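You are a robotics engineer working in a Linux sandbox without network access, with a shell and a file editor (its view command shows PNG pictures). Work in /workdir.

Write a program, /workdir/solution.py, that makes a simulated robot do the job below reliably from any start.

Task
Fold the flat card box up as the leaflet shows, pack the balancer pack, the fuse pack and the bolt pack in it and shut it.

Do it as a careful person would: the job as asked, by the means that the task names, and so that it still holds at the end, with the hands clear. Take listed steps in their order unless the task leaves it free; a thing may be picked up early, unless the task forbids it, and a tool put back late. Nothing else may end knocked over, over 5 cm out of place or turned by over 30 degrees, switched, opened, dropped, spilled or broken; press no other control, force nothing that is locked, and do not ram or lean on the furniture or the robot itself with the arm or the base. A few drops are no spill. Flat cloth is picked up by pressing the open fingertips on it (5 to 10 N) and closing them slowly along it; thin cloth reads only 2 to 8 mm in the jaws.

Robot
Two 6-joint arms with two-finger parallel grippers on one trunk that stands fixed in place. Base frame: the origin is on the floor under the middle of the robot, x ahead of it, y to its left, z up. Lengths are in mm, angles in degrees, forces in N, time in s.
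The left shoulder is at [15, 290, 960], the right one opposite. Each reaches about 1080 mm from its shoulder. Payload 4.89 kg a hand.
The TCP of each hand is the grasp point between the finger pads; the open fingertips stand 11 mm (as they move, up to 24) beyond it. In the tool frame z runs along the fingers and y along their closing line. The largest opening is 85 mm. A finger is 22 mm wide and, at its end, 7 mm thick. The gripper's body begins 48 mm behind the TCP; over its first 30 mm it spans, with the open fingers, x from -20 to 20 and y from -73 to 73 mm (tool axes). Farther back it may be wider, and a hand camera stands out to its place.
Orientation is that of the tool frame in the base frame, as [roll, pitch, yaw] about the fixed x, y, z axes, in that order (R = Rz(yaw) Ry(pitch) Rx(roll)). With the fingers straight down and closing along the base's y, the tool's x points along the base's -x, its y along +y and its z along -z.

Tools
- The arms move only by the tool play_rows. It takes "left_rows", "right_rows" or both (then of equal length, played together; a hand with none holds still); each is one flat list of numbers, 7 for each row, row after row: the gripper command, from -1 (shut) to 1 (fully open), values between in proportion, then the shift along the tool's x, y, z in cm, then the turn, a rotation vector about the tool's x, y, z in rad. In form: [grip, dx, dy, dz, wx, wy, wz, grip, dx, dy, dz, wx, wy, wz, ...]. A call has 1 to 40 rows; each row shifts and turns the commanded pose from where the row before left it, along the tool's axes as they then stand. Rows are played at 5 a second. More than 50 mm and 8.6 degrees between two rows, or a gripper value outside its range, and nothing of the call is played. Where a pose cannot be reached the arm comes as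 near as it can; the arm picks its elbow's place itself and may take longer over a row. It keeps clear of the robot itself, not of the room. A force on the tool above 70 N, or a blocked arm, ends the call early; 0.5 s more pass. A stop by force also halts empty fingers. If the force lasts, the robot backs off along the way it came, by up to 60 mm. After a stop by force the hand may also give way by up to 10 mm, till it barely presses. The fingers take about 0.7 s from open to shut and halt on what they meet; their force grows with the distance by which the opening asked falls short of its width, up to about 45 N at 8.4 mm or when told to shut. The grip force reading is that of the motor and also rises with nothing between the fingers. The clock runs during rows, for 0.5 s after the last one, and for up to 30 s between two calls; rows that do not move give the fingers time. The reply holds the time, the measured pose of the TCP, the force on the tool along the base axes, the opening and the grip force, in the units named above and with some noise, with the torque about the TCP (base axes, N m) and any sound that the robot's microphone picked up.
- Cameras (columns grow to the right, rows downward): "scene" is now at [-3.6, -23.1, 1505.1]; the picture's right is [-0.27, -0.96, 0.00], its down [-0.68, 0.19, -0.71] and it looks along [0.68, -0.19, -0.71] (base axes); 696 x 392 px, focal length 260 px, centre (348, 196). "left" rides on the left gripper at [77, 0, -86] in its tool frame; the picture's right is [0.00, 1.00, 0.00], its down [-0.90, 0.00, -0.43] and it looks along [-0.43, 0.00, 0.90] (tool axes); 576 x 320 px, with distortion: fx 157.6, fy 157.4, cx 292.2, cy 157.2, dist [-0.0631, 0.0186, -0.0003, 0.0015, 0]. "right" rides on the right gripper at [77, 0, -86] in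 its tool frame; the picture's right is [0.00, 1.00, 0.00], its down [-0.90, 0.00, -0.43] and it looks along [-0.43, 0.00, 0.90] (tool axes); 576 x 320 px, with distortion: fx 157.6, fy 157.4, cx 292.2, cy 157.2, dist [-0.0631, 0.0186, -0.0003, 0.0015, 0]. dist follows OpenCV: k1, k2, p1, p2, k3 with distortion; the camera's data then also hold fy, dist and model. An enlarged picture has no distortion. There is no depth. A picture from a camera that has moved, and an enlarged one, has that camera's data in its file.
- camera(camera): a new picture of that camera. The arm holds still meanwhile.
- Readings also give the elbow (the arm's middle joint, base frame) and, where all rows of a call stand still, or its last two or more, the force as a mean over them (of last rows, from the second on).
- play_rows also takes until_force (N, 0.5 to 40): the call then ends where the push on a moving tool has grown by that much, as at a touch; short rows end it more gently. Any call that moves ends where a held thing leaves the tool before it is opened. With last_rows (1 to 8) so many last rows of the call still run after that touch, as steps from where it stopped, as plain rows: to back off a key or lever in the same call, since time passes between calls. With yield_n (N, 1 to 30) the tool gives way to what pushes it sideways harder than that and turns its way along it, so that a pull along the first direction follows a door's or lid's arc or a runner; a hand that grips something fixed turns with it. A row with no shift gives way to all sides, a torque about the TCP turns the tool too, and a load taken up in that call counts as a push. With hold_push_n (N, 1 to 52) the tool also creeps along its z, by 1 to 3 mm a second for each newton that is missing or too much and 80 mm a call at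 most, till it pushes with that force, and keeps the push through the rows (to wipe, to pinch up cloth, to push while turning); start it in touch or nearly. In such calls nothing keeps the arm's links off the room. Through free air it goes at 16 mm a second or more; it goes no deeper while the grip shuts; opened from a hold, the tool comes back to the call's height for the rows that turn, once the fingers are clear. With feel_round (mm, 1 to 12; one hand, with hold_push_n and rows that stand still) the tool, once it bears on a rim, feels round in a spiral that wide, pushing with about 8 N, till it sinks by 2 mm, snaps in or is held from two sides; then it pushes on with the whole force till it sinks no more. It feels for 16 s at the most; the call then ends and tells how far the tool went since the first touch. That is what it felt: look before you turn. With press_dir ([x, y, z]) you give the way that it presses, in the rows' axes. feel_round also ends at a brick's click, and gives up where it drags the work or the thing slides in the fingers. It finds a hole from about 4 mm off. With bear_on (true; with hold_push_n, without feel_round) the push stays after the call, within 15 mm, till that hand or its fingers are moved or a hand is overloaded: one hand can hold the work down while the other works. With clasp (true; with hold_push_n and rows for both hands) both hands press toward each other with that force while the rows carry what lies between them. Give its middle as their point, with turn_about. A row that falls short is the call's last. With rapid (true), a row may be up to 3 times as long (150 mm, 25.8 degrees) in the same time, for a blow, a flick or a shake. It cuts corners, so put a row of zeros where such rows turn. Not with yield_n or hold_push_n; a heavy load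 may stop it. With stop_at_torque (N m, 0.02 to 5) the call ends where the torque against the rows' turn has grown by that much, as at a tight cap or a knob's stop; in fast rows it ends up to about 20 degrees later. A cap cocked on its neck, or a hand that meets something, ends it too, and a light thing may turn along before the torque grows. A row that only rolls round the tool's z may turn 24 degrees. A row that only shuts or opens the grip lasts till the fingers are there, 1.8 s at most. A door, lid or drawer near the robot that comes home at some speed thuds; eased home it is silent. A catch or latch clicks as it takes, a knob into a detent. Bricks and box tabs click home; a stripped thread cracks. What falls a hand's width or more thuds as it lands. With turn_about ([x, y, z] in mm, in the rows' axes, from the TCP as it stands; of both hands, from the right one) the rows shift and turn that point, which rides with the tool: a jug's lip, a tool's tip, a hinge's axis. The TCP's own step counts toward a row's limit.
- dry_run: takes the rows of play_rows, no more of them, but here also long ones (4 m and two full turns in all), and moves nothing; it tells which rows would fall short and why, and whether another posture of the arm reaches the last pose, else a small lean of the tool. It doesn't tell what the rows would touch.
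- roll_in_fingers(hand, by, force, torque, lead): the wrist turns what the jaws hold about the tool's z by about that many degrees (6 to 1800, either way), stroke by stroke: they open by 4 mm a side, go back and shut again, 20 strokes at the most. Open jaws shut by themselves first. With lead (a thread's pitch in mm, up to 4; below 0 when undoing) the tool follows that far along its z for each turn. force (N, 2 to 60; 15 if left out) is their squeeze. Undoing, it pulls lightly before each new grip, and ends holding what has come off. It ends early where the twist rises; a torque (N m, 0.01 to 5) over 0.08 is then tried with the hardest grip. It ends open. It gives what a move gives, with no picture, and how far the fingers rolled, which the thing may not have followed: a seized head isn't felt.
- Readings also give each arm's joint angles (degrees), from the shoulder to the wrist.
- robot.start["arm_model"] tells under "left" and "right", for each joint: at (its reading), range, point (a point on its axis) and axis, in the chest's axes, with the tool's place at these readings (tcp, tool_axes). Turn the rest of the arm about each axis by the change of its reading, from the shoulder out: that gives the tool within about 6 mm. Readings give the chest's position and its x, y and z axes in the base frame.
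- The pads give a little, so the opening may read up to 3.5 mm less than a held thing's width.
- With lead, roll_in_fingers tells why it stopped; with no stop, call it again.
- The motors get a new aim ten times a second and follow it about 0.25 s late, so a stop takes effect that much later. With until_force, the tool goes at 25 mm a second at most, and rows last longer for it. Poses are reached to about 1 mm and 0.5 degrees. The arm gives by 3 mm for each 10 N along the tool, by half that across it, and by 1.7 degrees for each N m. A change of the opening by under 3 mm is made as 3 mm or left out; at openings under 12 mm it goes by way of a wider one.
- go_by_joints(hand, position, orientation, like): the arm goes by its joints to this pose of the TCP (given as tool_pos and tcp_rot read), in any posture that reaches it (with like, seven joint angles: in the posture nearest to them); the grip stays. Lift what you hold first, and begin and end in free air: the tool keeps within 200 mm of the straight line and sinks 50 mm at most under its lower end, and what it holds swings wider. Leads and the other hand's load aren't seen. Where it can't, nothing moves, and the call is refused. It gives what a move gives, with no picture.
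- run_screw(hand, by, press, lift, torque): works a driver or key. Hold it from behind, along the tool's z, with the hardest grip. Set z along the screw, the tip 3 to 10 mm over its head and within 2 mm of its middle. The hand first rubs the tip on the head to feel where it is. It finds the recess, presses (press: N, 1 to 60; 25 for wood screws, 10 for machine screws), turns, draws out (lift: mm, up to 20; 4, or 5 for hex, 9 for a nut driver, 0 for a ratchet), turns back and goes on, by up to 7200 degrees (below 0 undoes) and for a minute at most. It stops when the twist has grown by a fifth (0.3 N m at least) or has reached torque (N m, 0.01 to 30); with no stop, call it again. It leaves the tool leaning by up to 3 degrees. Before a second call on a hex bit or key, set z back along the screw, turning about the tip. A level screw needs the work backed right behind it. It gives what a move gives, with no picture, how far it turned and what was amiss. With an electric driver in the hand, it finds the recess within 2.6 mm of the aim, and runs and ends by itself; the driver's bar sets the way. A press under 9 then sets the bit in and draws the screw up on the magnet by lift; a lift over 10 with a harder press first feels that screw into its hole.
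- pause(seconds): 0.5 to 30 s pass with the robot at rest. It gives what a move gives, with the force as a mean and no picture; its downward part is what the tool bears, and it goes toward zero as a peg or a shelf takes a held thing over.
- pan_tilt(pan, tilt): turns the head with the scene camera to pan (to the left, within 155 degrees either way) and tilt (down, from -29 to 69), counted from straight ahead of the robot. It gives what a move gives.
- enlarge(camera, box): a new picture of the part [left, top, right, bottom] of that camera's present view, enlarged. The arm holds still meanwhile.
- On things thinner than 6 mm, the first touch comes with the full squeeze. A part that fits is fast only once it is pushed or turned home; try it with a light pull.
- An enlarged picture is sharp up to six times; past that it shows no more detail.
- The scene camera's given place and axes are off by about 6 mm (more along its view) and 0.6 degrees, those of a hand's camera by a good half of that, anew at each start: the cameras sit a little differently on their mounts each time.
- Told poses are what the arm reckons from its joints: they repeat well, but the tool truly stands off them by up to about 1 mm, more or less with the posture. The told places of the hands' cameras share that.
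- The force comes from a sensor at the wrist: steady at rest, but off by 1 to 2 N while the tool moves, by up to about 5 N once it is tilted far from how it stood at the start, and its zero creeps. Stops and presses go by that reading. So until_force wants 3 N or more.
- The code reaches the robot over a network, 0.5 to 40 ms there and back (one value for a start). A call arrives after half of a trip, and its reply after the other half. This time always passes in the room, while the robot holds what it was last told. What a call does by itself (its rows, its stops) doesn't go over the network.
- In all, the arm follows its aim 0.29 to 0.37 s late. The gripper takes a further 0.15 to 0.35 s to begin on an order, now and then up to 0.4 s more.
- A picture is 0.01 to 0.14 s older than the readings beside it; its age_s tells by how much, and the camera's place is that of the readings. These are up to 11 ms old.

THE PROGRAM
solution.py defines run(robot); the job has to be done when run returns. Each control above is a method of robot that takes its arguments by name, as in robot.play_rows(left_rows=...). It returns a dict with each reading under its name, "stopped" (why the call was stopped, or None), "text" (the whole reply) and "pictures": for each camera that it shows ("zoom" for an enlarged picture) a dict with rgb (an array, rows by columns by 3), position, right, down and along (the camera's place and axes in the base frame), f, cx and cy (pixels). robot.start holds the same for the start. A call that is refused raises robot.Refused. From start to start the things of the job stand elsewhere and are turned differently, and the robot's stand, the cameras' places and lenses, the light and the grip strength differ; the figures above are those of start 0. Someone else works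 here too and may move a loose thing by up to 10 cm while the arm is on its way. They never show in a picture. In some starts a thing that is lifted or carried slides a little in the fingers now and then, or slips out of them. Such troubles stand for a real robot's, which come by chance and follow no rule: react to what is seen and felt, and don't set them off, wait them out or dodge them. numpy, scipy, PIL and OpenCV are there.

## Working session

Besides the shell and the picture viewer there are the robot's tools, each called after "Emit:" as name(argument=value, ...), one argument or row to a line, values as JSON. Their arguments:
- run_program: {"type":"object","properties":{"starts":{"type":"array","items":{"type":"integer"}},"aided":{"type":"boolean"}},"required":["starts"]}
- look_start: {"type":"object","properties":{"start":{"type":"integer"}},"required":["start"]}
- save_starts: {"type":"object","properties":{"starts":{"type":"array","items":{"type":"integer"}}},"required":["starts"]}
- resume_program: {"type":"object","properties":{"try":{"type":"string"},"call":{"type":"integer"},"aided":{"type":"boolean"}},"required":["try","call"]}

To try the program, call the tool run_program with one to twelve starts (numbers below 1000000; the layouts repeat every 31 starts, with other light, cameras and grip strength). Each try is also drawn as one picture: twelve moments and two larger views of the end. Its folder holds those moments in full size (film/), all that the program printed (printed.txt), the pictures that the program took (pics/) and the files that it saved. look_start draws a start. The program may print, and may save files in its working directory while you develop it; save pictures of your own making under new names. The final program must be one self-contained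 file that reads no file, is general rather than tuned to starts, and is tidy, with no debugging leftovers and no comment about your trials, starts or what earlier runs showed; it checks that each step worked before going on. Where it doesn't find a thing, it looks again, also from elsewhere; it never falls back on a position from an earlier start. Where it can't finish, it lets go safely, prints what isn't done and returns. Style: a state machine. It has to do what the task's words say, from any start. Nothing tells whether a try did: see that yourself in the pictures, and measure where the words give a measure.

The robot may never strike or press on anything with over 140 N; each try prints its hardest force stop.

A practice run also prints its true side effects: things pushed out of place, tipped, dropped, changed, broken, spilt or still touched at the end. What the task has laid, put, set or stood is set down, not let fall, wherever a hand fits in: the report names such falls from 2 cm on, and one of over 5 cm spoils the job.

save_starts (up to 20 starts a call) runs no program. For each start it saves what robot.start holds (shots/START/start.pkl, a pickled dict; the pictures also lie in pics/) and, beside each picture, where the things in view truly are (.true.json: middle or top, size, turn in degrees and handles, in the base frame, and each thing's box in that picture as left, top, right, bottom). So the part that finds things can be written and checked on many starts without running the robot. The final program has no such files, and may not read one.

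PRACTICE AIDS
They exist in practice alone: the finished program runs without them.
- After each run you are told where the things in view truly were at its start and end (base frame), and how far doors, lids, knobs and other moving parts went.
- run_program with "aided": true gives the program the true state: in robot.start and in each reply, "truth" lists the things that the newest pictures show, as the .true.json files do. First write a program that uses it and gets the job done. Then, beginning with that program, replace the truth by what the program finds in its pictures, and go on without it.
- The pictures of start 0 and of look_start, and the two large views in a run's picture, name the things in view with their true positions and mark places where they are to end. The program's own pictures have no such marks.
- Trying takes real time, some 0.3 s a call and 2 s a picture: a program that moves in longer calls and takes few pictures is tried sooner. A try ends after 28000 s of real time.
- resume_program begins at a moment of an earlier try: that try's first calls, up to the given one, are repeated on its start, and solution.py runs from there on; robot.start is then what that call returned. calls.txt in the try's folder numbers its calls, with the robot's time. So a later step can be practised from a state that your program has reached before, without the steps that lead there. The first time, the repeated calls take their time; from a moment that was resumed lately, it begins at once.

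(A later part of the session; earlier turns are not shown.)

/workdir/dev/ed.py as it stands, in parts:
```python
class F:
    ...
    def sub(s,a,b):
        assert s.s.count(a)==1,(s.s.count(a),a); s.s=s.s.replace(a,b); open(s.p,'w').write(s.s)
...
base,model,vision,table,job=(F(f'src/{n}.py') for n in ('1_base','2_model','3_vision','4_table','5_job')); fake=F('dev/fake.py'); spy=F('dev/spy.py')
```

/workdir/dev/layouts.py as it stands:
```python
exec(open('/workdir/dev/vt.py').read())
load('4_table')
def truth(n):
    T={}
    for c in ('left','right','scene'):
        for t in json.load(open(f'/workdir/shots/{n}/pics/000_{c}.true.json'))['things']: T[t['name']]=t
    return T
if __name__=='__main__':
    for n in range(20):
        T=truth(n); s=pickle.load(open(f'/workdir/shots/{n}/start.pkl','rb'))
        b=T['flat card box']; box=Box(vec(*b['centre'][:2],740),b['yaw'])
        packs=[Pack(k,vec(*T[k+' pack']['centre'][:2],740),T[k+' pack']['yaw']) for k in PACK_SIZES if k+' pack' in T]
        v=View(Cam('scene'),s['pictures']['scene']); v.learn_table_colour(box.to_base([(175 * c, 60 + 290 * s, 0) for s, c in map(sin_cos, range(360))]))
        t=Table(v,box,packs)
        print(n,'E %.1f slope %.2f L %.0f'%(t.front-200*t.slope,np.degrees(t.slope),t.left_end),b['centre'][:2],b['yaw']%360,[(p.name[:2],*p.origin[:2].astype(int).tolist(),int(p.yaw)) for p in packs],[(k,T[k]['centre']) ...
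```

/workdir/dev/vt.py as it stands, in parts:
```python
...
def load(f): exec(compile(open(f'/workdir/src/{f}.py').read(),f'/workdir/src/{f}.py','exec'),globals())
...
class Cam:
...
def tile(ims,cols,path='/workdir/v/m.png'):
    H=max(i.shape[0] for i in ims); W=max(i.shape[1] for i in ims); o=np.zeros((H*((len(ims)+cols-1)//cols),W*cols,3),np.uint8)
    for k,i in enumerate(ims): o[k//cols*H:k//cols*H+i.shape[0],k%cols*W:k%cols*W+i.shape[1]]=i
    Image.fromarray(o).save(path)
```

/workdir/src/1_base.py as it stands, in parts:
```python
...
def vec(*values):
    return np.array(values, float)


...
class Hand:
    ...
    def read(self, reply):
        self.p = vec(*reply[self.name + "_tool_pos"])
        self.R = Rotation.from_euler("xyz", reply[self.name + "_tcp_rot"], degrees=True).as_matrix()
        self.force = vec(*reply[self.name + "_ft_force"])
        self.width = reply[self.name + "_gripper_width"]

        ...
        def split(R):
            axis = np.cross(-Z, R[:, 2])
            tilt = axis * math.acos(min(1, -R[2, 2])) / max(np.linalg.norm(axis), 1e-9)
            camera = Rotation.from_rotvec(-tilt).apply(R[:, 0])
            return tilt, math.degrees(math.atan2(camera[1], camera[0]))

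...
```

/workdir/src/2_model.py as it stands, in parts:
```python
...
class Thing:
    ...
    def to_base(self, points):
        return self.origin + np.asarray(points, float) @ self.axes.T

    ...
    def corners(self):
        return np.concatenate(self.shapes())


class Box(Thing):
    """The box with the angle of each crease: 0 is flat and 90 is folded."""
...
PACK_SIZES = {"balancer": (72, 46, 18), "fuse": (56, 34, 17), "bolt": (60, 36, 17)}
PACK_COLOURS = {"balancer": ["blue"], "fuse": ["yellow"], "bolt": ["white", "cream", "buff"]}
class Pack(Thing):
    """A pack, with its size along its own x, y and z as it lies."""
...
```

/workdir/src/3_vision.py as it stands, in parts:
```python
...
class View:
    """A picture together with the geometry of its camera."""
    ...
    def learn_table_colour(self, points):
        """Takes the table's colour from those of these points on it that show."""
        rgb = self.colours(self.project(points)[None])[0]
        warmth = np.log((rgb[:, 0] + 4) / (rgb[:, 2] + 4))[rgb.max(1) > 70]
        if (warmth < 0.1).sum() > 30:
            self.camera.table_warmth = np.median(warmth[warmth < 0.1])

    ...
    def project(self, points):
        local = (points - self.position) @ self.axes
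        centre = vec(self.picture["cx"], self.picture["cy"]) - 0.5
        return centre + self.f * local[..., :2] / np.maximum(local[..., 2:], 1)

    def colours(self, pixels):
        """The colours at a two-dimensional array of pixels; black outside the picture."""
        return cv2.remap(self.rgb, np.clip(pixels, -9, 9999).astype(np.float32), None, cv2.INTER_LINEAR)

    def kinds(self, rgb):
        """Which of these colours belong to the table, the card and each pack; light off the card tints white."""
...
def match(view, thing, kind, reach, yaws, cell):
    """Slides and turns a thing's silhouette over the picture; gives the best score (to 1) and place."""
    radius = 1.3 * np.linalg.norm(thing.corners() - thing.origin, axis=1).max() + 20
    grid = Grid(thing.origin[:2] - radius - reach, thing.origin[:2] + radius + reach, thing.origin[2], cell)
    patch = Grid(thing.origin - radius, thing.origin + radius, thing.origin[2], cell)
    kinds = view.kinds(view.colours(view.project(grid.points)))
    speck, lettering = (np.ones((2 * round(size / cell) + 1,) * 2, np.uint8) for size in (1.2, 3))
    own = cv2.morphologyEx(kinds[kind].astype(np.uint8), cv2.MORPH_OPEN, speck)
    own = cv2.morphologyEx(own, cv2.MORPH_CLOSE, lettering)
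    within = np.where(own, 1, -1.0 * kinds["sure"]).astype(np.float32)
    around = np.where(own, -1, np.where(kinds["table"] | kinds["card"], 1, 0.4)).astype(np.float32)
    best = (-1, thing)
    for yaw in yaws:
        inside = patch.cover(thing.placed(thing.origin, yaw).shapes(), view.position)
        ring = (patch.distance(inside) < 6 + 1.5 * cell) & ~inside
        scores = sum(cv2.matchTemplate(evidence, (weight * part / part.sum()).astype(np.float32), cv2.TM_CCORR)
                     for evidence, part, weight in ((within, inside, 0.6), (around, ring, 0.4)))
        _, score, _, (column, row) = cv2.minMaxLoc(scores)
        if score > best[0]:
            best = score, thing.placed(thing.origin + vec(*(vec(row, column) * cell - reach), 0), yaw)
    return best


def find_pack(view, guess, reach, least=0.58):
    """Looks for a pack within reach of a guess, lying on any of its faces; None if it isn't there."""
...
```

```bash
cd /workdir && cat dev/t4.py && cat dev/vt.py && cat dev/t3.py && cat dev/spy.py && cat res.py && ls runs | tail -15 && ls shots
```

```text
exec(open('/workdir/dev/layouts.py').read().split("if __name__")[0])
_m=match; log=[]
def match(v,t,k,r,y,c):
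    o=_m(v,t,k,r,y,c)
    if c==1: log.append(round(o[0],2))
    return o
for run in sys.argv[1:]:
  for x in pickle.load(open(f'/workdir/runs/{run}/data.pkl','rb')):
    if x['kind']!='spot': continue
    c=Cam('left'); c.error=x['error']; c.table_warmth=x['warmth']; v=View(c,x['pic']); n=x['guess'][0]; t=x['T'].get(n+' pack'); log.clear()
    p=find_pack(v,Pack(*x['guess']),x['reach']); print(x['call'],n,log,p and t and ((p.origin-t['centre'])[:2].round(1),round(wrap(p.yaw-t['yaw'],180)),p.size[2]))
for n in (2,10,19):
    L=pickle.load(open(f'/workdir/runs/036_start{n}/log.pkl','rb')); T=truth(n); v=View(Cam('scene'),[l for l in L if l[0]=='table'][0][1]); b=T['flat card box']
    box=Box(vec(*b['centre'][:2],740),b['yaw']); v.learn_table_colour(box.to_base([(175 * c, 60 + 290 * s, 0) for s, c in map(sin_cos, range(360))]))
    for k in PACK_SIZES:
        log.clear(); p=find_pack(v,Pack(k,box.origin+vec(130,-60,0),0),vec(300,450)); print(n,k,log,p and (p.origin-T[k+' pack']['centre'])[:2].round(),end=' | ')
    u=v.project(p.corners()); v.rgb[int(u[:,1].min())-3:int(u[:,1].max())+3,int(u[:,0].min())-3:int(u[:,0].max())+3]=0; log.clear(); t0=time.time()
    p=find_pack(v,Pack(k,box.origin+vec(130,-60,0),0),vec(300,450),0); print('false',log,p.origin,round(time.time()-t0,1))
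import pickle,time,sys,glob,json
sys.path.append("/workdir")
from PIL import Image
def load(f): exec(compile(open(f'/workdir/src/{f}.py').read(),f'/workdir/src/{f}.py','exec'),globals())
for f in ('1_base','2_model','3_vision'): load(f)
np.set_printoptions(precision=2,suppress=True,linewidth=200)
class Cam:
    def __init__(s,name): s.name=name; s.error=np.zeros(6); s.spread=vec(3,3,4,.4,.4,.4)*(2 if name=='scene' else 1); s.table_warmth=-.18
def draw(view,box,k=2):
    im=cv2.resize(np.asarray(view.picture['rgb']),None,fx=k,fy=k,interpolation=cv2.INTER_CUBIC).copy(); e=Edges(view,box,5); m,s=e.misses(1.5)
    for p,mm,ss in zip(view.project(e.points),m,s): cv2.circle(im,tuple(int(v*16) for v in (p+.5)*k-.5),20,(0,255,0) if abs(mm)<1.2 and ss>.2 else (255,0,0),-1,cv2.LINE_AA,4)
    return im
def camof(p,hands):
    for n,(q,R,w) in hands.items():
        if np.linalg.norm(p['position']-q)<200: return n
    return 'scene'
def tile(ims,cols,path='/workdir/v/m.png'):
    H=max(i.shape[0] for i in ims); W=max(i.shape[1] for i in ims); o=np.zeros((H*((len(ims)+cols-1)//cols),W*cols,3),np.uint8)
    for k,i in enumerate(ims): o[k//cols*H:k//cols*H+i.shape[0],k%cols*W:k%cols*W+i.shape[1]]=i
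    Image.fromarray(o).save(path)
exec(open('/workdir/dev/layouts.py').read().split("if __name__")[0])
ims=[]
for n in (2,10,19):
    log=pickle.load(open(f'/workdir/runs/036_start{n}/log.pkl','rb')); T=truth(n)
    pic=[l for l in log if l[0]=='table'][0][1]; wide=log[0][1]
    cam=Cam('scene'); t0=time.time()
    w=View(cam,wide); score,box=match(w,Box(vec(850,-200,740),180),'card',vec(400,700),range(0,360,6),8)
    w.learn_table_colour(box.to_base([(175 * c, 60 + 290 * s, 0) for s, c in map(sin_cos, range(360))]))
    print(n,'wide',round(score,2),box.origin,box.yaw,T['flat card box']['centre'],T['flat card box']['yaw']%360,round(time.time()-t0,1),cam.table_warmth)
    grid = Grid(box.origin - 700, box.origin + 700, box.origin[2], 8)
    top = grid.points[table_top(w,grid,box)]
    low, high = np.percentile(top, (0.3, 99.7), axis=0); print(low,high)
    v=View(cam,pic); packs=[]
    for k in PACK_SIZES:
        t0=time.time(); p=find_pack(v,Pack(k,(low+high)/2,0),(high-low)[:2]/2+20); packs.append(p)
        print('  ',k,p and (p.origin,p.yaw,p.size),T[k+' pack']['centre'],T[k+' pack']['yaw']%180,round(time.time()-t0,1))
    _,box=match(v,box,'card',24,box.yaw+np.arange(-5,6),3); print(fit_box([v],box),box.origin,box.yaw)
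    t=Table(v,box,packs); print('  E',t.front,np.degrees(t.slope),t.left_end)
    rgb=v.colours(v.project(t.grid.points)).astype(np.uint8); o=rgb.copy(); o[t.heights>0]=(255,200,0); o[t.heights>100]=(255,0,0); o[t.room>45]=(0,200,0)
    ims.append(cv2.resize(np.concatenate([rgb,(o//2+rgb//2)])[::-1,::-1],None,fx=1.3,fy=1.3))
tile(ims,3)


# ======== development wrapper (not part of the final program)
import pickle, inspect, traceback, time as _time
np.set_printoptions(precision=1, suppress=True, linewidth=200)
RESUME = None
TRUE_NAME = {n: 'flat card box ' + n.replace('near', 'right').replace('far', 'left').replace('wing', 'lid wing').replace('flap', 'lid flap') for n in NAMES}
SHORT = {n: ''.join(w[0] for w in n.split()) if ' ' in n else n for n in NAMES}
SHORT['far wing'] = 'fW'; SHORT['near wing'] = 'nW'
class Spy:
    def __init__(s, robot):
        s.r = robot; s.start = robot.start; s.Refused = robot.Refused; s.n = 0; s.t = 0; s.T = {}; s.f = open('log.txt', 'w'); s.g = open('moves.txt', 'w'); s.data = []
        if RESUME:
            s.start = dict(robot.start); s.start['pictures'] = {c: robot.camera(camera=c)['pictures'][c] for c in ('scene', 'left', 'right')}; s.n = RESUME['call'] + 3
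    def say(s, *a): print(f'{s.n}', *a, file=s.f, flush=True)
    def where(s):
        f = inspect.currentframe(); out = []
        while f:
            if (f.f_code.co_name in vars(Job) or f.f_code.co_name in ('feel', 'travel', 'bear', 'lift')) and f.f_code.co_name != 'run': out.append(f.f_code.co_name)
            f = f.f_back
        return '/'.join(out[2::-1])
    def __getattr__(s, name):
        def call(**k):
            r = getattr(s.r, name)(**k); s.n += 1; s.t = r.get('time_s') or s.t
            if r.get('pictures'): s.T = {t['name']: t for t in r.get('truth') or []}; s.pic = list(r['pictures'].values())[0]
            if name == 'play_rows':
                print(s.n, s.where(), *[f"{h[0].upper()}{'*' if k.get(h + '_rows') else ''} {np.round(r[h + '_tool_pos']).astype(int)} w{r[h + '_gripper_width']:.1f} F{np.round(r[h + '_ft_force']).astype(int)}" for h in ('left', 'right')],
                      r.get('heard') or '', (r['stopped'] or '')[:110], file=s.g, flush=True)
                if r.get('heard'): s.say('   heard', r['heard'], s.where())
                if r['stopped'] and 'until_force' not in k: s.say('   STOP', r['stopped'][:150], s.where())
            return r
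        return call
def spy_on(job, S):
    def wrap_method(name, report, before=None):
        f = getattr(job, name)
        def g(*a, **k):
            if before: before(*a, **k)
            try: r = f(*a, **k)
            except Trouble as e:
                S.say('  ', name, 'FAILED', e); report(None, *a, **k); raise
            report(r, *a, **k); return r
        setattr(job, name, g)
    def pose_error():
        b = job.box; t = S.T.get('flat card box')
        return f'{b.origin[:2]} {b.yaw:.1f}' + (f" err {b.origin[:2] - t['centre'][:2]} {wrap(b.yaw - t['yaw']):.1f}" + (f" TILT {t['tilt']}" if t['tilt'] else '') if t else '')
    before = {}
    def looked(r, expected=None, check=(), **k):
        names = list(dict.fromkeys([*(expected or {}), *check])); b = job.box
        true = {n: S.T[TRUE_NAME[n]]['now'] for n in NAMES if TRUE_NAME[n] in S.T}
        names += [n for n in true if n not in names and abs(true[n] - b.angles[n]) > 6]
        S.say('  look', pose_error(), f's{Edges(View(job.scene, S.pic), b, 5).support():.2f}', *[f"{SHORT[n]} {b.angles[n]:.0f}" + (f"({true[n]:.0f})" if n in true else '') for n in names])
        S.data.append(dict(kind='look', call=S.n, pic=S.pic, error=job.scene.error.copy(), warmth=job.scene.table_warmth, before=before['box'], after=dump(b), expected=expected, check=check, true=true, T=S.T))
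    dump = lambda b: (b.origin.copy(), b.yaw, dict(b.angles))
    wrap_method('look', looked, lambda *a, **k: before.update(box=dump(job.box)))
    def show(p):
        t = p and S.T.get(p.name + ' pack')
        return p and f'{p.name} {p.origin} {p.yaw:.0f} {p.size if p.size != PACK_SIZES[p.name] else ""}' + (f" err {p.origin + Z * p.size[2] / 2 - t['centre']} {wrap(p.yaw - t['yaw'], 180):.0f}" if t else '')
    def spotted(r, hand, pack, reach):
        S.say('  spot', hand.name, show(r) or ('NONE, guess ' + show(pack)))
        S.data.append(dict(kind='spot', call=S.n, pic=S.pic, error=job.eyes[hand].error.copy(), warmth=job.eyes[hand].table_warmth, guess=(pack.name, pack.origin, pack.yaw, pack.size), reach=reach, T=S.T, hand=(hand.p, hand.R, hand.width)))
    wrap_method('spot', spotted)
    wrap_method('look_into_box', lambda r: S.say('  inside', r and [show(p) for p in r.values()]))
    wrap_method('carry', lambda *a: 0, lambda p, g, q: S.say('  carry', show(p), g.hand.name, g[1:], '->', q.origin, round(q.yaw)))
    wrap_method('slide', lambda *a, **k: 0, lambda g, *a, **k: S.say('  slide ->', g.origin[:2], round(g.yaw, 1)))
    def snapshot(state):
        return dict(kind='state', state=state, call=S.n, box=dump(job.box), packs={k: (p.origin, p.yaw, p.size) for k, p in job.packs.items()},
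                    cams={c.name: (c.error.copy(), c.table_warmth) for c in (job.scene, *job.eyes.values())},
                    table=job.table and {**vars(job.table), 'grid': vars(job.table.grid)}, corners=getattr(job, 'table_corners', None),
                    hands={h.name: (h.bearing, h.aim.grip) for h in job.arms.hands})
    for state, f in list(job.states.items()):
        def g(state=state, f=f):
            S.say(f'== {state}  t={S.t:.0f}'); S.data.append(snapshot(state))
            try: f()
            except Exception as e:
                S.say('  TROUBLE', e, '@', S.where()); raise
            if 'camera' in state or 'find' in state:
                S.say('  box', pose_error(), f'z {job.box.origin[2]:.1f} E {job.table.front - 200 * job.table.slope:.1f} slope {np.degrees(job.table.slope):.1f} L {job.table.left_end:.0f}')
        job.states[state] = g
def restore(job, d):
    job.box = Box(*d['box']); job.packs = {k: Pack(k, *v) for k, v in d['packs'].items()}; job.table_corners = d['corners']
    for c in (job.scene, *job.eyes.values()): c.error, c.table_warmth = d['cams'][c.name]
    job.table = Table.__new__(Table); vars(job.table).update(d['table']); job.table.grid = Grid.__new__(Grid); vars(job.table.grid).update(d['table']['grid'])
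    for h in job.arms.hands: h.bearing = d['hands'][h.name][0]; h.aim = h.gripping(d['hands'][h.name][1])
    names = list(job.states); job.states = {k: job.states[k] for k in names[names.index(d['state']):][:d.get('count', 99)]}
def run(robot):
    S = Spy(robot); job = Job(S); spy_on(job, S); t0 = _time.process_time()
    if RESUME: restore(job, RESUME)
    try: job.run()
    except Exception: S.say(traceback.format_exc(-3)); print('CRASH')
    S.say(f'== end t={S.t:.0f} cpu={_time.process_time() - t0:.0f}')
    pickle.dump(S.data, open('data.pkl', 'wb'))
# res.py RUN CALL [count] [extra.py]: builds solution.py that resumes RUN's job at the state that began at CALL (or the last one before it)
import sys,glob,pickle,base64,zlib,subprocess
d=sorted(glob.glob(f'/workdir/runs/{sys.argv[1]}*'))[-1]; call=int(sys.argv[2])
D=pickle.load(open(d+'/data.pkl','rb')); st=dict([x for x in D if x['kind']=='state' and x['call']<=call][-1])
if st['call']!=call:
    st['box']=([st['box']]+[x['after'] for x in D if x['kind']=='look' and st['call']<x['call']<=call])[-1]; st['call']=call
if len(sys.argv)>3: st['count']=int(sys.argv[3])
open('/tmp/resume.py','w').write('import zlib,base64\nRESUME=pickle.loads(zlib.decompress(base64.b64decode(%r)))\n'%base64.b64encode(zlib.compress(pickle.dumps(st))).decode())
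subprocess.run(['/workdir/build.sh','dev/spy.py','/tmp/resume.py',*sys.argv[4:]]); print(d,st['state'],call)
040_start9
041_start9
042_start9
043_start9
044_start9
045_start9
046_start9
047_start9
048_start9
049_start9
050_start9
051_start9
052_start9
053_start9
054_start9
0
1
10
11
12
13
14
15
16
17
18
19
2
3
4
5
6
7
8
9
```

```bash
cd /workdir && time python3 dev/t4.py 043_start9; cat dev/e17.py
```

```text
261 balancer [0.8, 0.47, 0.4] (array([-3., -1.]), 2, 18)
266 balancer [0.59, 0.59, 0.64] (array([ 2.4, -0.8]), 10, 18)
271 balancer [0.72, 0.32, 0.42] (array([-1.6, -0.8]), 0, 18)
275 bolt [0.87] (array([-1., -1.]), 2, 17)
280 bolt [0.17, 0.2, 0.67, 0.21, 0.22, 0.62, 0.21, 0.23, 0.38] (array([-1.6,  1.4]), 0, 17)
285 bolt [0.14, 0.76, 0.79, 0.22, 0.77, 0.77, 0.16, 0.67, 0.67] (array([-0.6,  0.4]), 1, 17)
292 fuse [0.85] (array([0., 0.]), 0, 17)
297 fuse [0.65, 0.58, 0.64] (array([-1.9,  1.5]), 6, 17)
302 fuse [0.84] (array([-1.9, -0.5]), 1, 17)
314 fuse [0.85] (array([-0.9,  0.5]), 2, 17)
319 fuse [0.82] (array([-1.5, -0. ]), 3, 17)
324 fuse [0.7, 0.7, 0.57] (array([ 8.5, -5. ]), 2, 17)
2 balancer [0.74, 0.52, 0.23] [-6.  0.] | 2 fuse [0.7, 0.7, 0.32] [-5.  1.] | 2 bolt [0.96] [-8.  1.] | false [0.71, 0.69, 0.47, 0.66, 0.68, 0.7, 0.58, 0.46, 0.49] [ 950. -574.  740.] 0.8
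10 balancer [0.69, 0.51, 0.23] [-21.  -1.] | 10 fuse [0.69, 0.67, 0.31] [-18.  -2.] | 10 bolt [0.96] [-22.  -1.] | false [0.67, 0.63, 0.58, 0.68, 0.7, 0.72, 0.55, 0.56, 0.57] [1042. -511.  740.] 0.7
19 balancer [0.62, 0.53, 0.18] [-1. 14.] | 19 fuse [0.7, 0.7, 0.19] [-1. 16.] | 19 bolt [0.96] [-2. 16.] | false [0.64, 0.6, 0.59, 0.66, 0.68, 0.7, 0.59, 0.6, 0.62] [1057. -479.  740.] 0.7
def run(robot):
    b=Bot(robot); b.T['flat card box']={'centre':(697,-150,741)}
    B=truebox(b)
    def look():
        zs(b,B.p(0,0,60),130); print('    a,l,f,w,w,e,e',[b.T[k]['now'] for k in ('back wall','lid','lid flap','right lid wing','left lid wing','right back ear','left back ear') if k in b.T],b.T['flat card box']['centre'],b.T['flat card box']['tilt'])
    def top(l):
        e=90-l; s,c=sc(e); ln=e+np.degrees(np.arcsin((1.5+14.5*c-1.0*s)/85)); R=lean(ln)
        return (B.p(A(0,75.2,42)-R@A(0,-42.5,11)),B.R@R,85)
    def tip(y,z,ln):
        R,c=paddle(-Y,1,Y*0,ln); return (B.p(A(0,y,z)-R@c),B.R@R,0)
    b.move(left=[tip(-125,85,5)],right=[top(66)],step=20,still=1); look()
    b.move(left=[tip(-100,80,5),tip(-85,68,5),tip(-76,62,5)],right=[top(66)],step=4,still=1,say='bend'); look()
    b.move(left=[tip(-60,61,5)],right=[top(66)],step=3,still=1,say='tuck'); look()
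    b.move(left=[(None,None)],right=[top(l) for l in (73,75,77)],step=3,still=1,say='tuck'); look()
    b.move(left=[tip(-90,64,5),tip(-130,110,20)],right=[(None,None)],step=10); look()
    b.move(right=[top(l) for l in np.linspace(77,94,8)],step=20,still=25,say='shut'); look()
    b.move(right=[(b.cmd['right'][0]+B.d(0,6,10),None),(b.cmd['right'][0]+B.d(0,40,150),None)],step=20); look()
    for i in range(2): b.r.pause(seconds=20); look()
real	0m7.368s
user	0m7.281s
sys	0m0.168s
```

```bash
cd /workdir && cat > dev/t5.py <<'EOF'
exec(open('/workdir/dev/layouts.py').read().split("if __name__")[0])
ims=[]
def panel(v,p,t):
    u=v.project(p.corners()); c=u.mean(0); r=np.ptp(u,axis=0).max()*0.8
    g=np.stack(np.meshgrid(np.linspace(c[0]-r,c[0]+r,200),np.linspace(c[1]-r,c[1]+r,200)),-1)
    rgb=v.colours(g); k=v.kinds(rgb); m=np.zeros_like(rgb)
    m[k['table']]=(90,90,90); m[k['card']]=(120,70,20); m[k[PACK_COLOURS[p.name][-1]]]=(0,200,255); 
    a=np.clip(rgb*1.3,0,255).astype(np.uint8); m=m.astype(np.uint8)
    h=cv2.convexHull(((u-c+r)/(2*r)*199).astype(np.int32)); cv2.polylines(m,[h],True,(255,0,0),1)
    return np.concatenate([a,m])
for run in sys.argv[1:2]:
  for x in pickle.load(open(f'/workdir/runs/{run}/data.pkl','rb')):
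    if x['kind']!='spot' or (sys.argv[2:] and str(x['call']) not in sys.argv[2:]): continue
    c=Cam('left'); c.error=x['error']; c.table_warmth=x['warmth']; v=View(c,x['pic']); n=x['guess'][0]; t=x['T'].get(n+' pack')
    p=find_pack(v,Pack(*x['guess']),x['reach']) or Pack(*x['guess']); ims.append(panel(v,p,t))
if 'scene' in sys.argv:
  for n in (19,):
    L=pickle.load(open(f'/workdir/runs/036_start{n}/log.pkl','rb')); T=truth(n); v=View(Cam('scene'),[l for l in L if l[0]=='table'][0][1]); b=T['flat card box']
    box=Box(vec(*b['centre'][:2],740),b['yaw']); v.learn_table_colour(box.to_base([(175 * c, 60 + 290 * s, 0) for s, c in map(sin_cos, range(360))]))
    for k in list(PACK_SIZES)[:2]: ims.append(panel(v,find_pack(v,Pack(k,box.origin+vec(130,-60,0),0),vec(300,450)),None))
tile(ims,7)
EOF
python3 dev/t5.py 043_start9 261 266 297 324 280 scene
```

```text
(no output)
```

View /workdir/v/m.png

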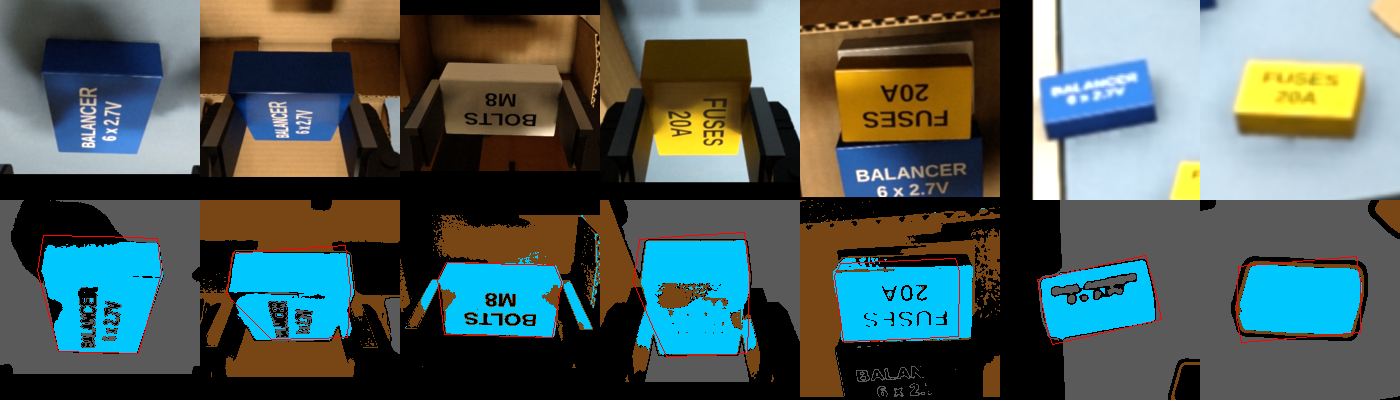

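```bash
cd /workdir && cat dev/ed.py && cat > /tmp/e.py <<'EOF'
exec(open('/workdir/dev/ed.py').read())
vision.sub("for size in (1.2, 3))","for size in (1.2, 5))")
EOF
python3 /tmp/e.py; python3 dev/t4.py 043_start9; python3 dev/t3.py | grep wide; cat dev/fake.py
```

```text
class F:
    def __init__(s,p): s.p='/workdir/'+p; s.s=open(s.p).read()
    def sub(s,a,b):
        assert s.s.count(a)==1,(s.s.count(a),a); s.s=s.s.replace(a,b); open(s.p,'w').write(s.s)
    def between(s,a,b,new):
        i=s.s.index(a); j=s.s.index(b,i) if b else len(s.s); s.s=s.s[:i]+new+s.s[j:]; open(s.p,'w').write(s.s)
base,model,vision,table,job=(F(f'src/{n}.py') for n in ('1_base','2_model','3_vision','4_table','5_job')); fake=F('dev/fake.py'); spy=F('dev/spy.py')
261 balancer [0.88] (array([-3., -1.]), 2, 18)
266 balancer [0.65, 0.63, 0.7] (array([-3.6, -2.8]), 1, 18)
271 balancer [0.82] (array([-1.6, -0.8]), 0, 18)
275 bolt [0.84] (array([0., 0.]), 0, 17)
280 bolt [0.17, 0.18, 0.72, 0.21, 0.22, 0.72, 0.21, 0.23, 0.41] (array([-0.6,  0.4]), -2, 17)
285 bolt [0.16, 0.76, 0.8, 0.18, 0.76, 0.77, 0.13, 0.67, 0.67] (array([-1.6,  1.4]), 2, 17)
292 fuse [0.85] (array([0., 0.]), 0, 17)
297 fuse [0.67, 0.59, 0.66] (array([-1.9,  1.5]), 6, 17)
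302 fuse [0.84] (array([-1.9, -0.5]), 1, 17)
314 fuse [0.85] (array([-0.9,  0.5]), 2, 17)
319 fuse [0.82] (array([-1.5, -0. ]), 3, 17)
324 fuse [0.7, 0.7, 0.57] (array([ 8.5, -5. ]), 2, 17)
2 balancer [0.88] [-6.  0.] | 2 fuse [0.7, 0.7, 0.32] [-5.  1.] | 2 bolt [0.96] [-8.  1.] | false [0.71, 0.68, 0.47, 0.66, 0.68, 0.7, 0.58, 0.46, 0.48] [ 950. -574.  740.] 0.8
10 balancer [0.76, 0.55, 0.26] [-21.  -1.] | 10 fuse [0.69, 0.67, 0.31] [-18.  -2.] | 10 bolt [0.96] [-22.  -1.] | false [0.67, 0.62, 0.59, 0.68, 0.7, 0.72, 0.55, 0.57, 0.57] [1042. -511.  740.] 0.7
19 balancer [0.67, 0.61, 0.23] [ 0. 14.] | 19 fuse [0.7, 0.7, 0.19] [-1. 16.] | 19 bolt [0.96] [-2. 16.] | false [0.63, 0.59, 0.58, 0.67, 0.68, 0.7, 0.59, 0.6, 0.62] [1057. -479.  740.] 0.8
2 wide 0.75 [ 706. -252.  740.] 198 [715.0, -257.0, 741.0] 201.0 0.2 -0.21512166
10 wide 0.78 [ 794. -284.  740.] 192 [820.0, -282.0, 741.0] 189.0 0.2 -0.21476164
19 wide 0.7 [ 818. -204.  740.] 144 [827.0, -224.0, 741.0] 145.0 0.2 -0.1603541
# kinematic stand-in: python3 dev/fake.py START...   (reach, hand-hand, hand-table, wall checks; crude renderer; scripted physics)
exec(open('/workdir/dev/layouts.py').read().split("if __name__")[0]); load('5_job')
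from scipy.spatial import cKDTree
import re,inspect,traceback,os; os.makedirs('/tmp/f%s'%sys.argv[1],exist_ok=True); os.chdir('/tmp/f%s'%sys.argv[1]); exec(open('/workdir/dev/spy.py').read())
EL={0:(560,100),1:(660,50),2:(560,100),3:(660,0),4:(610,100),5:(660,100),6:(660,50),7:(560,100),8:(710,0),9:(610,100),10:(660,100),11:(660,50),12:(610,50),13:(660,0),14:(560,50),15:(610,0),16:(610,100),17:(610,50),18:(610,100),19:(660,100)}
def joint_of(h,p,R):
    wrist=p-242*R[:,2]-h.shoulder; swing=math.atan2(wrist[1],wrist[0])+h.side*math.asin(134/max(134,math.hypot(*wrist[:2]))); s,c=math.sin(swing),math.cos(swing)
    return wrist-100*unit((-R[2,2]*c,-R[2,2]*s,R[0,2]*c+R[1,2]*s))+h.shoulder
class Refused(Exception): pass
class Fake:
    Refused=Refused
    def __init__(s,n):
        T=truth(n); s.start=pickle.load(open(f'/workdir/shots/{n}/start.pkl','rb')); s.E,s.L=EL[n]; s.lx,s.ly={14:(938,-282),16:(1002,-200),0:(950,-170),9:(975,-175),12:(998,-200),1:(1058,-245),2:(925,-190),10:(1058,-131),19:(1045,-120)}.get(n,(s.E+385,s.L-280))
        b=T['flat card box']; s.box=Box(vec(*b['centre'][:2],740),b['yaw']%360)
        s.packs={k:Pack(k,vec(*T[k+' pack']['centre'][:2],740),T[k+' pack']['yaw']) for k in PACK_SIZES}
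        s.h={k:[Hand(k,s.start).p,Hand(k,s.start).R,85.,np.zeros(3),None] for k in('left','right')}
        s.mount={k:{q:s.h[k][1].T@(vec(*s.start['pictures'][k][q])-s.h[k][0]*(q=='position')) for q in('position','right','down','along')} for k in s.h}
        s.t=0; s.notes={}; s.calls=0; s.pics=0; s.trace=[]
    def where(s): return '/'.join(f.function for f in inspect.stack(0)[::-1] if f.function in vars(Job) and f.function!='run')
    def note(s,k,v,w):
        if (w,k) not in s.notes or abs(v)>abs(s.notes[w,k]): s.notes[w,k]=v
    def reply(s,**k):
        r=dict(stopped=None,text='',pictures={})
        for n,(p,R,w,F,_) in s.h.items():
            r[n+'_tool_pos']=list(p); r[n+'_tcp_rot']=list(Rotation.from_matrix(R).as_euler('xyz',degrees=True)); r[n+'_ft_force']=list(F); r[n+'_gripper_width']=w
        return {**r,**k}
    def play_rows(s,left_rows=None,right_rows=None,until_force=None,hold_push_n=None,**k):
        rows={n:np.reshape(r,(-1,7)) for n,r in(('left',left_rows),('right',right_rows)) if r}; N={len(r) for r in rows.values()}
        assert len(N)==1 and 1<=max(N)<=40; s.calls+=1; assert s.calls<400; s.t+=.5; w=s.where()
        for i in range(max(N)):
            s.t+=.2; P={}
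            for n,r in rows.items():
                h=s.h[n]; assert np.linalg.norm(r[i,1:4])<=5 and np.degrees(np.linalg.norm(r[i,4:]))<=8.6 and abs(r[i,0])<=1,r[i]
                h[0]=h[0]+h[1]@r[i,1:4]*10; h[1]=h[1]@Rotation.from_rotvec(r[i,4:]).as_matrix(); g=(r[i,0]+1)*42.5; h[3]=Z*(hold_push_n or 0)
                if h[4] and g>h[4][3]: h[4]=None
                for q in s.packs.values():
                    if not h[4] and 'pick_up' in w and np.linalg.norm(q.origin+Z*9-h[0]-h[1][:,2]*20)<20:
                        wd=np.ptp(q.corners()@h[1][:,1])
                        if g<wd: h[4]=(q,h[1].T@(q.origin-h[0]),h[1].T@q.axes,wd)
                h[2]=h[4][3]-.5 if h[4] else g
                if h[4]: q=h[4][0]; q.origin=h[0]+h[1]@h[4][1]; A=h[1]@h[4][2]; q.yaw=np.degrees(np.arctan2(A[1,0],A[0,0]))
                st,ro=Hand(n,s.start).posture(h[0],h[1])
                if st>811: s.note(n+' stretch',st,w)
                if h[0][2]<800 and n=='right' and h[0][0]<345+4*np.degrees(np.arctan2(h[1][0,2],-h[1][2,2])): s.note('too near',h[0][0],w)
                jz=joint_of(Hand(n,s.start),h[0],h[1])
                if jz[0]>s.E-110 and jz[2]<830: s.note(n+' FOREARM',jz[2],w)
                if abs(ro)>170: s.note(n+' roll',ro,w)
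            for n,h in s.h.items():
                P[n]=h[0]+hand_points(h[2])@h[1].T
                if n not in rows: continue
                body=P[n][hand_points(h[2])[:,2]<-30]; over=body[body[:,0]>s.E-2]
                if len(over) and over[:,2].min()<748: s.note(n+' table',748-over[:,2].min(),w)
                if 'lift_edge' in w or 'fold_up/crease' in w:
                    c=np.maximum(s.E-P[n][:,0],P[n][:,2]-740).min()
                    if c<6: s.note(n+' edge',6-c,w)
                c=s.box.clearance(body)
                if c<3: s.note(n+' box',3-c,w)
                Q=P[n]; c=np.maximum(s.lx+(Q[:,2]-740)*.44-Q[:,0],np.maximum(Q[:,1]-s.ly,s.ly-420-Q[:,1])).min()
                if c<15: s.note(n+' leaflet',15-c,w)
                c=np.maximum(np.maximum(s.L+25-Q[:,1],Q[:,2]-783),abs(Q[:,0]-s.E-230)-100).min()
                if c<5: s.note(n+' shirt',5-c,w)
                for q in s.packs.values():
                    c=(np.abs(q.to_own(Q)-Z*9)-vec(*q.size)/2).max(1).min()
                    if c<3 and 'carry' not in w: s.note(n+' '+q.name,3-c,w)
                y=(h[0]-242*h[1][:,2])[1]
                if y<s.L-970+250: s.note(n+' wall',s.L-720-y,w)
            d=cKDTree(P['left']).query(P['right'],distance_upper_bound=30)[0].min()
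            if d<20: s.note('hands',20-d,w)
            s.trace.append((w,{n:(h[0],h[1],h[2]) for n,h in s.h.items()},s.box.bent({})))
            if until_force:
                n=list(rows)[0]; h=s.h[n]; low=P[n][P[n][:,2].argmin()]
                if h[4]: low=h[4][0].origin.copy()
                floor=743 if Box(s.box.origin,s.box.yaw).clearance(vec(*low[:2],741.5)[None])<0 else 740
                if low[2]<floor-.8:
                    if h[4]: h[4][0].origin[2]=floor
                    h[0]=h[0]+Z*(floor-.8-low[2]); return s.reply(stopped='touch')
        return s.reply(heard='click, click' if w.endswith('lock_front') and abs(s.h['left'][2]-10)<.1 else '')
    def shot(s,camera,box=None):
        p=dict(s.start['pictures'][camera]); H,W=p['rgb'].shape[:2]; s.pics+=1
        if camera in s.h: p.update({q:s.h[camera][1]@v+s.h[camera][0]*(q=='position') for q,v in s.mount[camera].items()})
        if box:
            k=min(W/(box[2]-box[0]),H/(box[3]-box[1])); p['f']*=k; p['cx']=(p['cx']-(box[0]+box[2])/2)*k+W/2; p['cy']=(p['cy']-(box[1]+box[3])/2)*k+H/2
        im=np.full((H,W,3),(40,18,8),np.uint8); p['rgb']=im; v=View(Cam(camera),p)
        def poly(P,col,line=False,hull=False):
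            P=np.array(P,float); d=(P-v.position)@v.axes[:,2]-15; Q=[]
            for i in range(len(P)):
                j=(i+1)%len(P)
                if d[i]>0: Q.append(P[i])
                if d[i]*d[j]<0: Q.append(P[i]+(P[j]-P[i])*d[i]/(d[i]-d[j]))
            if len(Q)<3: return
            uv=np.rint(v.project(np.array(Q))*16).astype(np.int32)
            if hull: uv=cv2.convexHull(uv)
            cv2.fillPoly(im,[uv],col,cv2.LINE_AA,4)
            if line: cv2.polylines(im,[uv],True,tuple(.7*c for c in col),1,cv2.LINE_AA,4)
        E,L=s.E,s.L; rect=lambda a,b,c,d,z=740:[(a,c,z),(b,c,z),(b,d,z),(a,d,z)]
        poly(rect(E,E+550,L-870,L),(120,135,148)); poly(rect(E,E+550,L+3,L+900),(190,185,175)); poly(rect(E+130,E+330,L+25,L+200,783),(170,60,55))
        poly(rect(s.lx,s.lx+150,s.ly-420,s.ly),(70,55,40)); poly([(s.lx,s.ly,740),(s.lx,s.ly-420,740),(s.lx+122,s.ly-420,1010),(s.lx+122,s.ly,1010)],(180,172,165))
        faces=[(S,tuple(vec(160,125,88)*(.75+.25*abs(R[2,2]))),True,False) for S,(R,_) in zip(s.box.shapes(),s.box.frames().values())]
        faces+=[(q.corners(),dict(balancer=(30,70,160),fuse=(200,160,30),bolt=(200,195,185))[q.name],False,True) for q in s.packs.values()]
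        for f in sorted(faces,key=lambda f:(f[0][:,2].max()>745,-np.linalg.norm(f[0].mean(0)-v.position))): poly(*f)
        return p
    def camera(s,camera): return s.reply(pictures={camera:s.shot(camera)})
    def enlarge(s,camera,box): return s.reply(pictures={'zoom':s.shot(camera,box)})
    def pan_tilt(s,pan,tilt): return s.reply()
def script(job,F):
    def hook(name,after,before=None):
        f=getattr(job,name)
        def g(*a,**k):
            if before: before(*a)
            r=f(*a,**k); after(*a); return r
        setattr(job,name,g)
    A=lambda **k: F.box.angles.update({n.replace('_',' '):v for n,v in k.items()})
    def slide(goal,*a): F.box=F.box.placed(F.box.origin+.93*(goal.origin-job.box.origin)*vec(1,1,0),F.box.yaw+.9*wrap(goal.yaw-job.box.yaw))
    hook('slide',slide)
    hook('fold_up',lambda n,*a:F.box.angles.update({n:88 if 'side' in n else 91,**{e:-22 for e in NAMES if PANELS[e].parent==n}}))
    hook('fold_ear',lambda h,n,*a:F.box.angles.update({n:95 if 'back' in n else 84}))
    hook('pry',lambda h,l,*a:A(flap=50) if l.out[1]>.5 else 0)
    hook('lift_edge',lambda h,R,n,o,at,e:F.box.angles.update(at(.58*e)))
    hook('roll_front',lambda:A(front_wall=90,wall_top=90,inner_wall=90,near_side=89,far_side=89,near_front_ear=90,far_front_ear=90))
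    def look(expected=None,check=()):
        if expected and 'back wall' in expected: F.box.angles.update(expected)
    hook('look',lambda *a:0,look)
    hook('tuck_flap',lambda:A(lid=77,flap=90))
if __name__=='__main__':
    for n in map(int,sys.argv[1:]):
        F=Fake(n); S=Spy(F); job=Job(S); script(job,F); spy_on(job,S); t0=time.time()
        print('=== start',n,EL[n])
        try: job.run()
        except Exception: traceback.print_exc(-4)
        print('   %d s, cpu %d s;'%(F.t,time.time()-t0),' '.join(l.split()[2][:2]+re.search(r' (l|r)\w+ \(\d, (-?\d+)',l).expand(r':\1\2') for l in open('log.txt') if '  carry' in l)[:150]); by={}
        for (w,k),v in F.notes.items(): by.setdefault(w,[]).append('%s %d'%(k,round(v)))
        for w,v in by.items(): print('  ',w,':',', '.join(v))
        pickle.dump([(w,h,(b.origin,b.yaw,b.angles)) for w,h,b in F.trace],open('trace.pkl','wb'))
```

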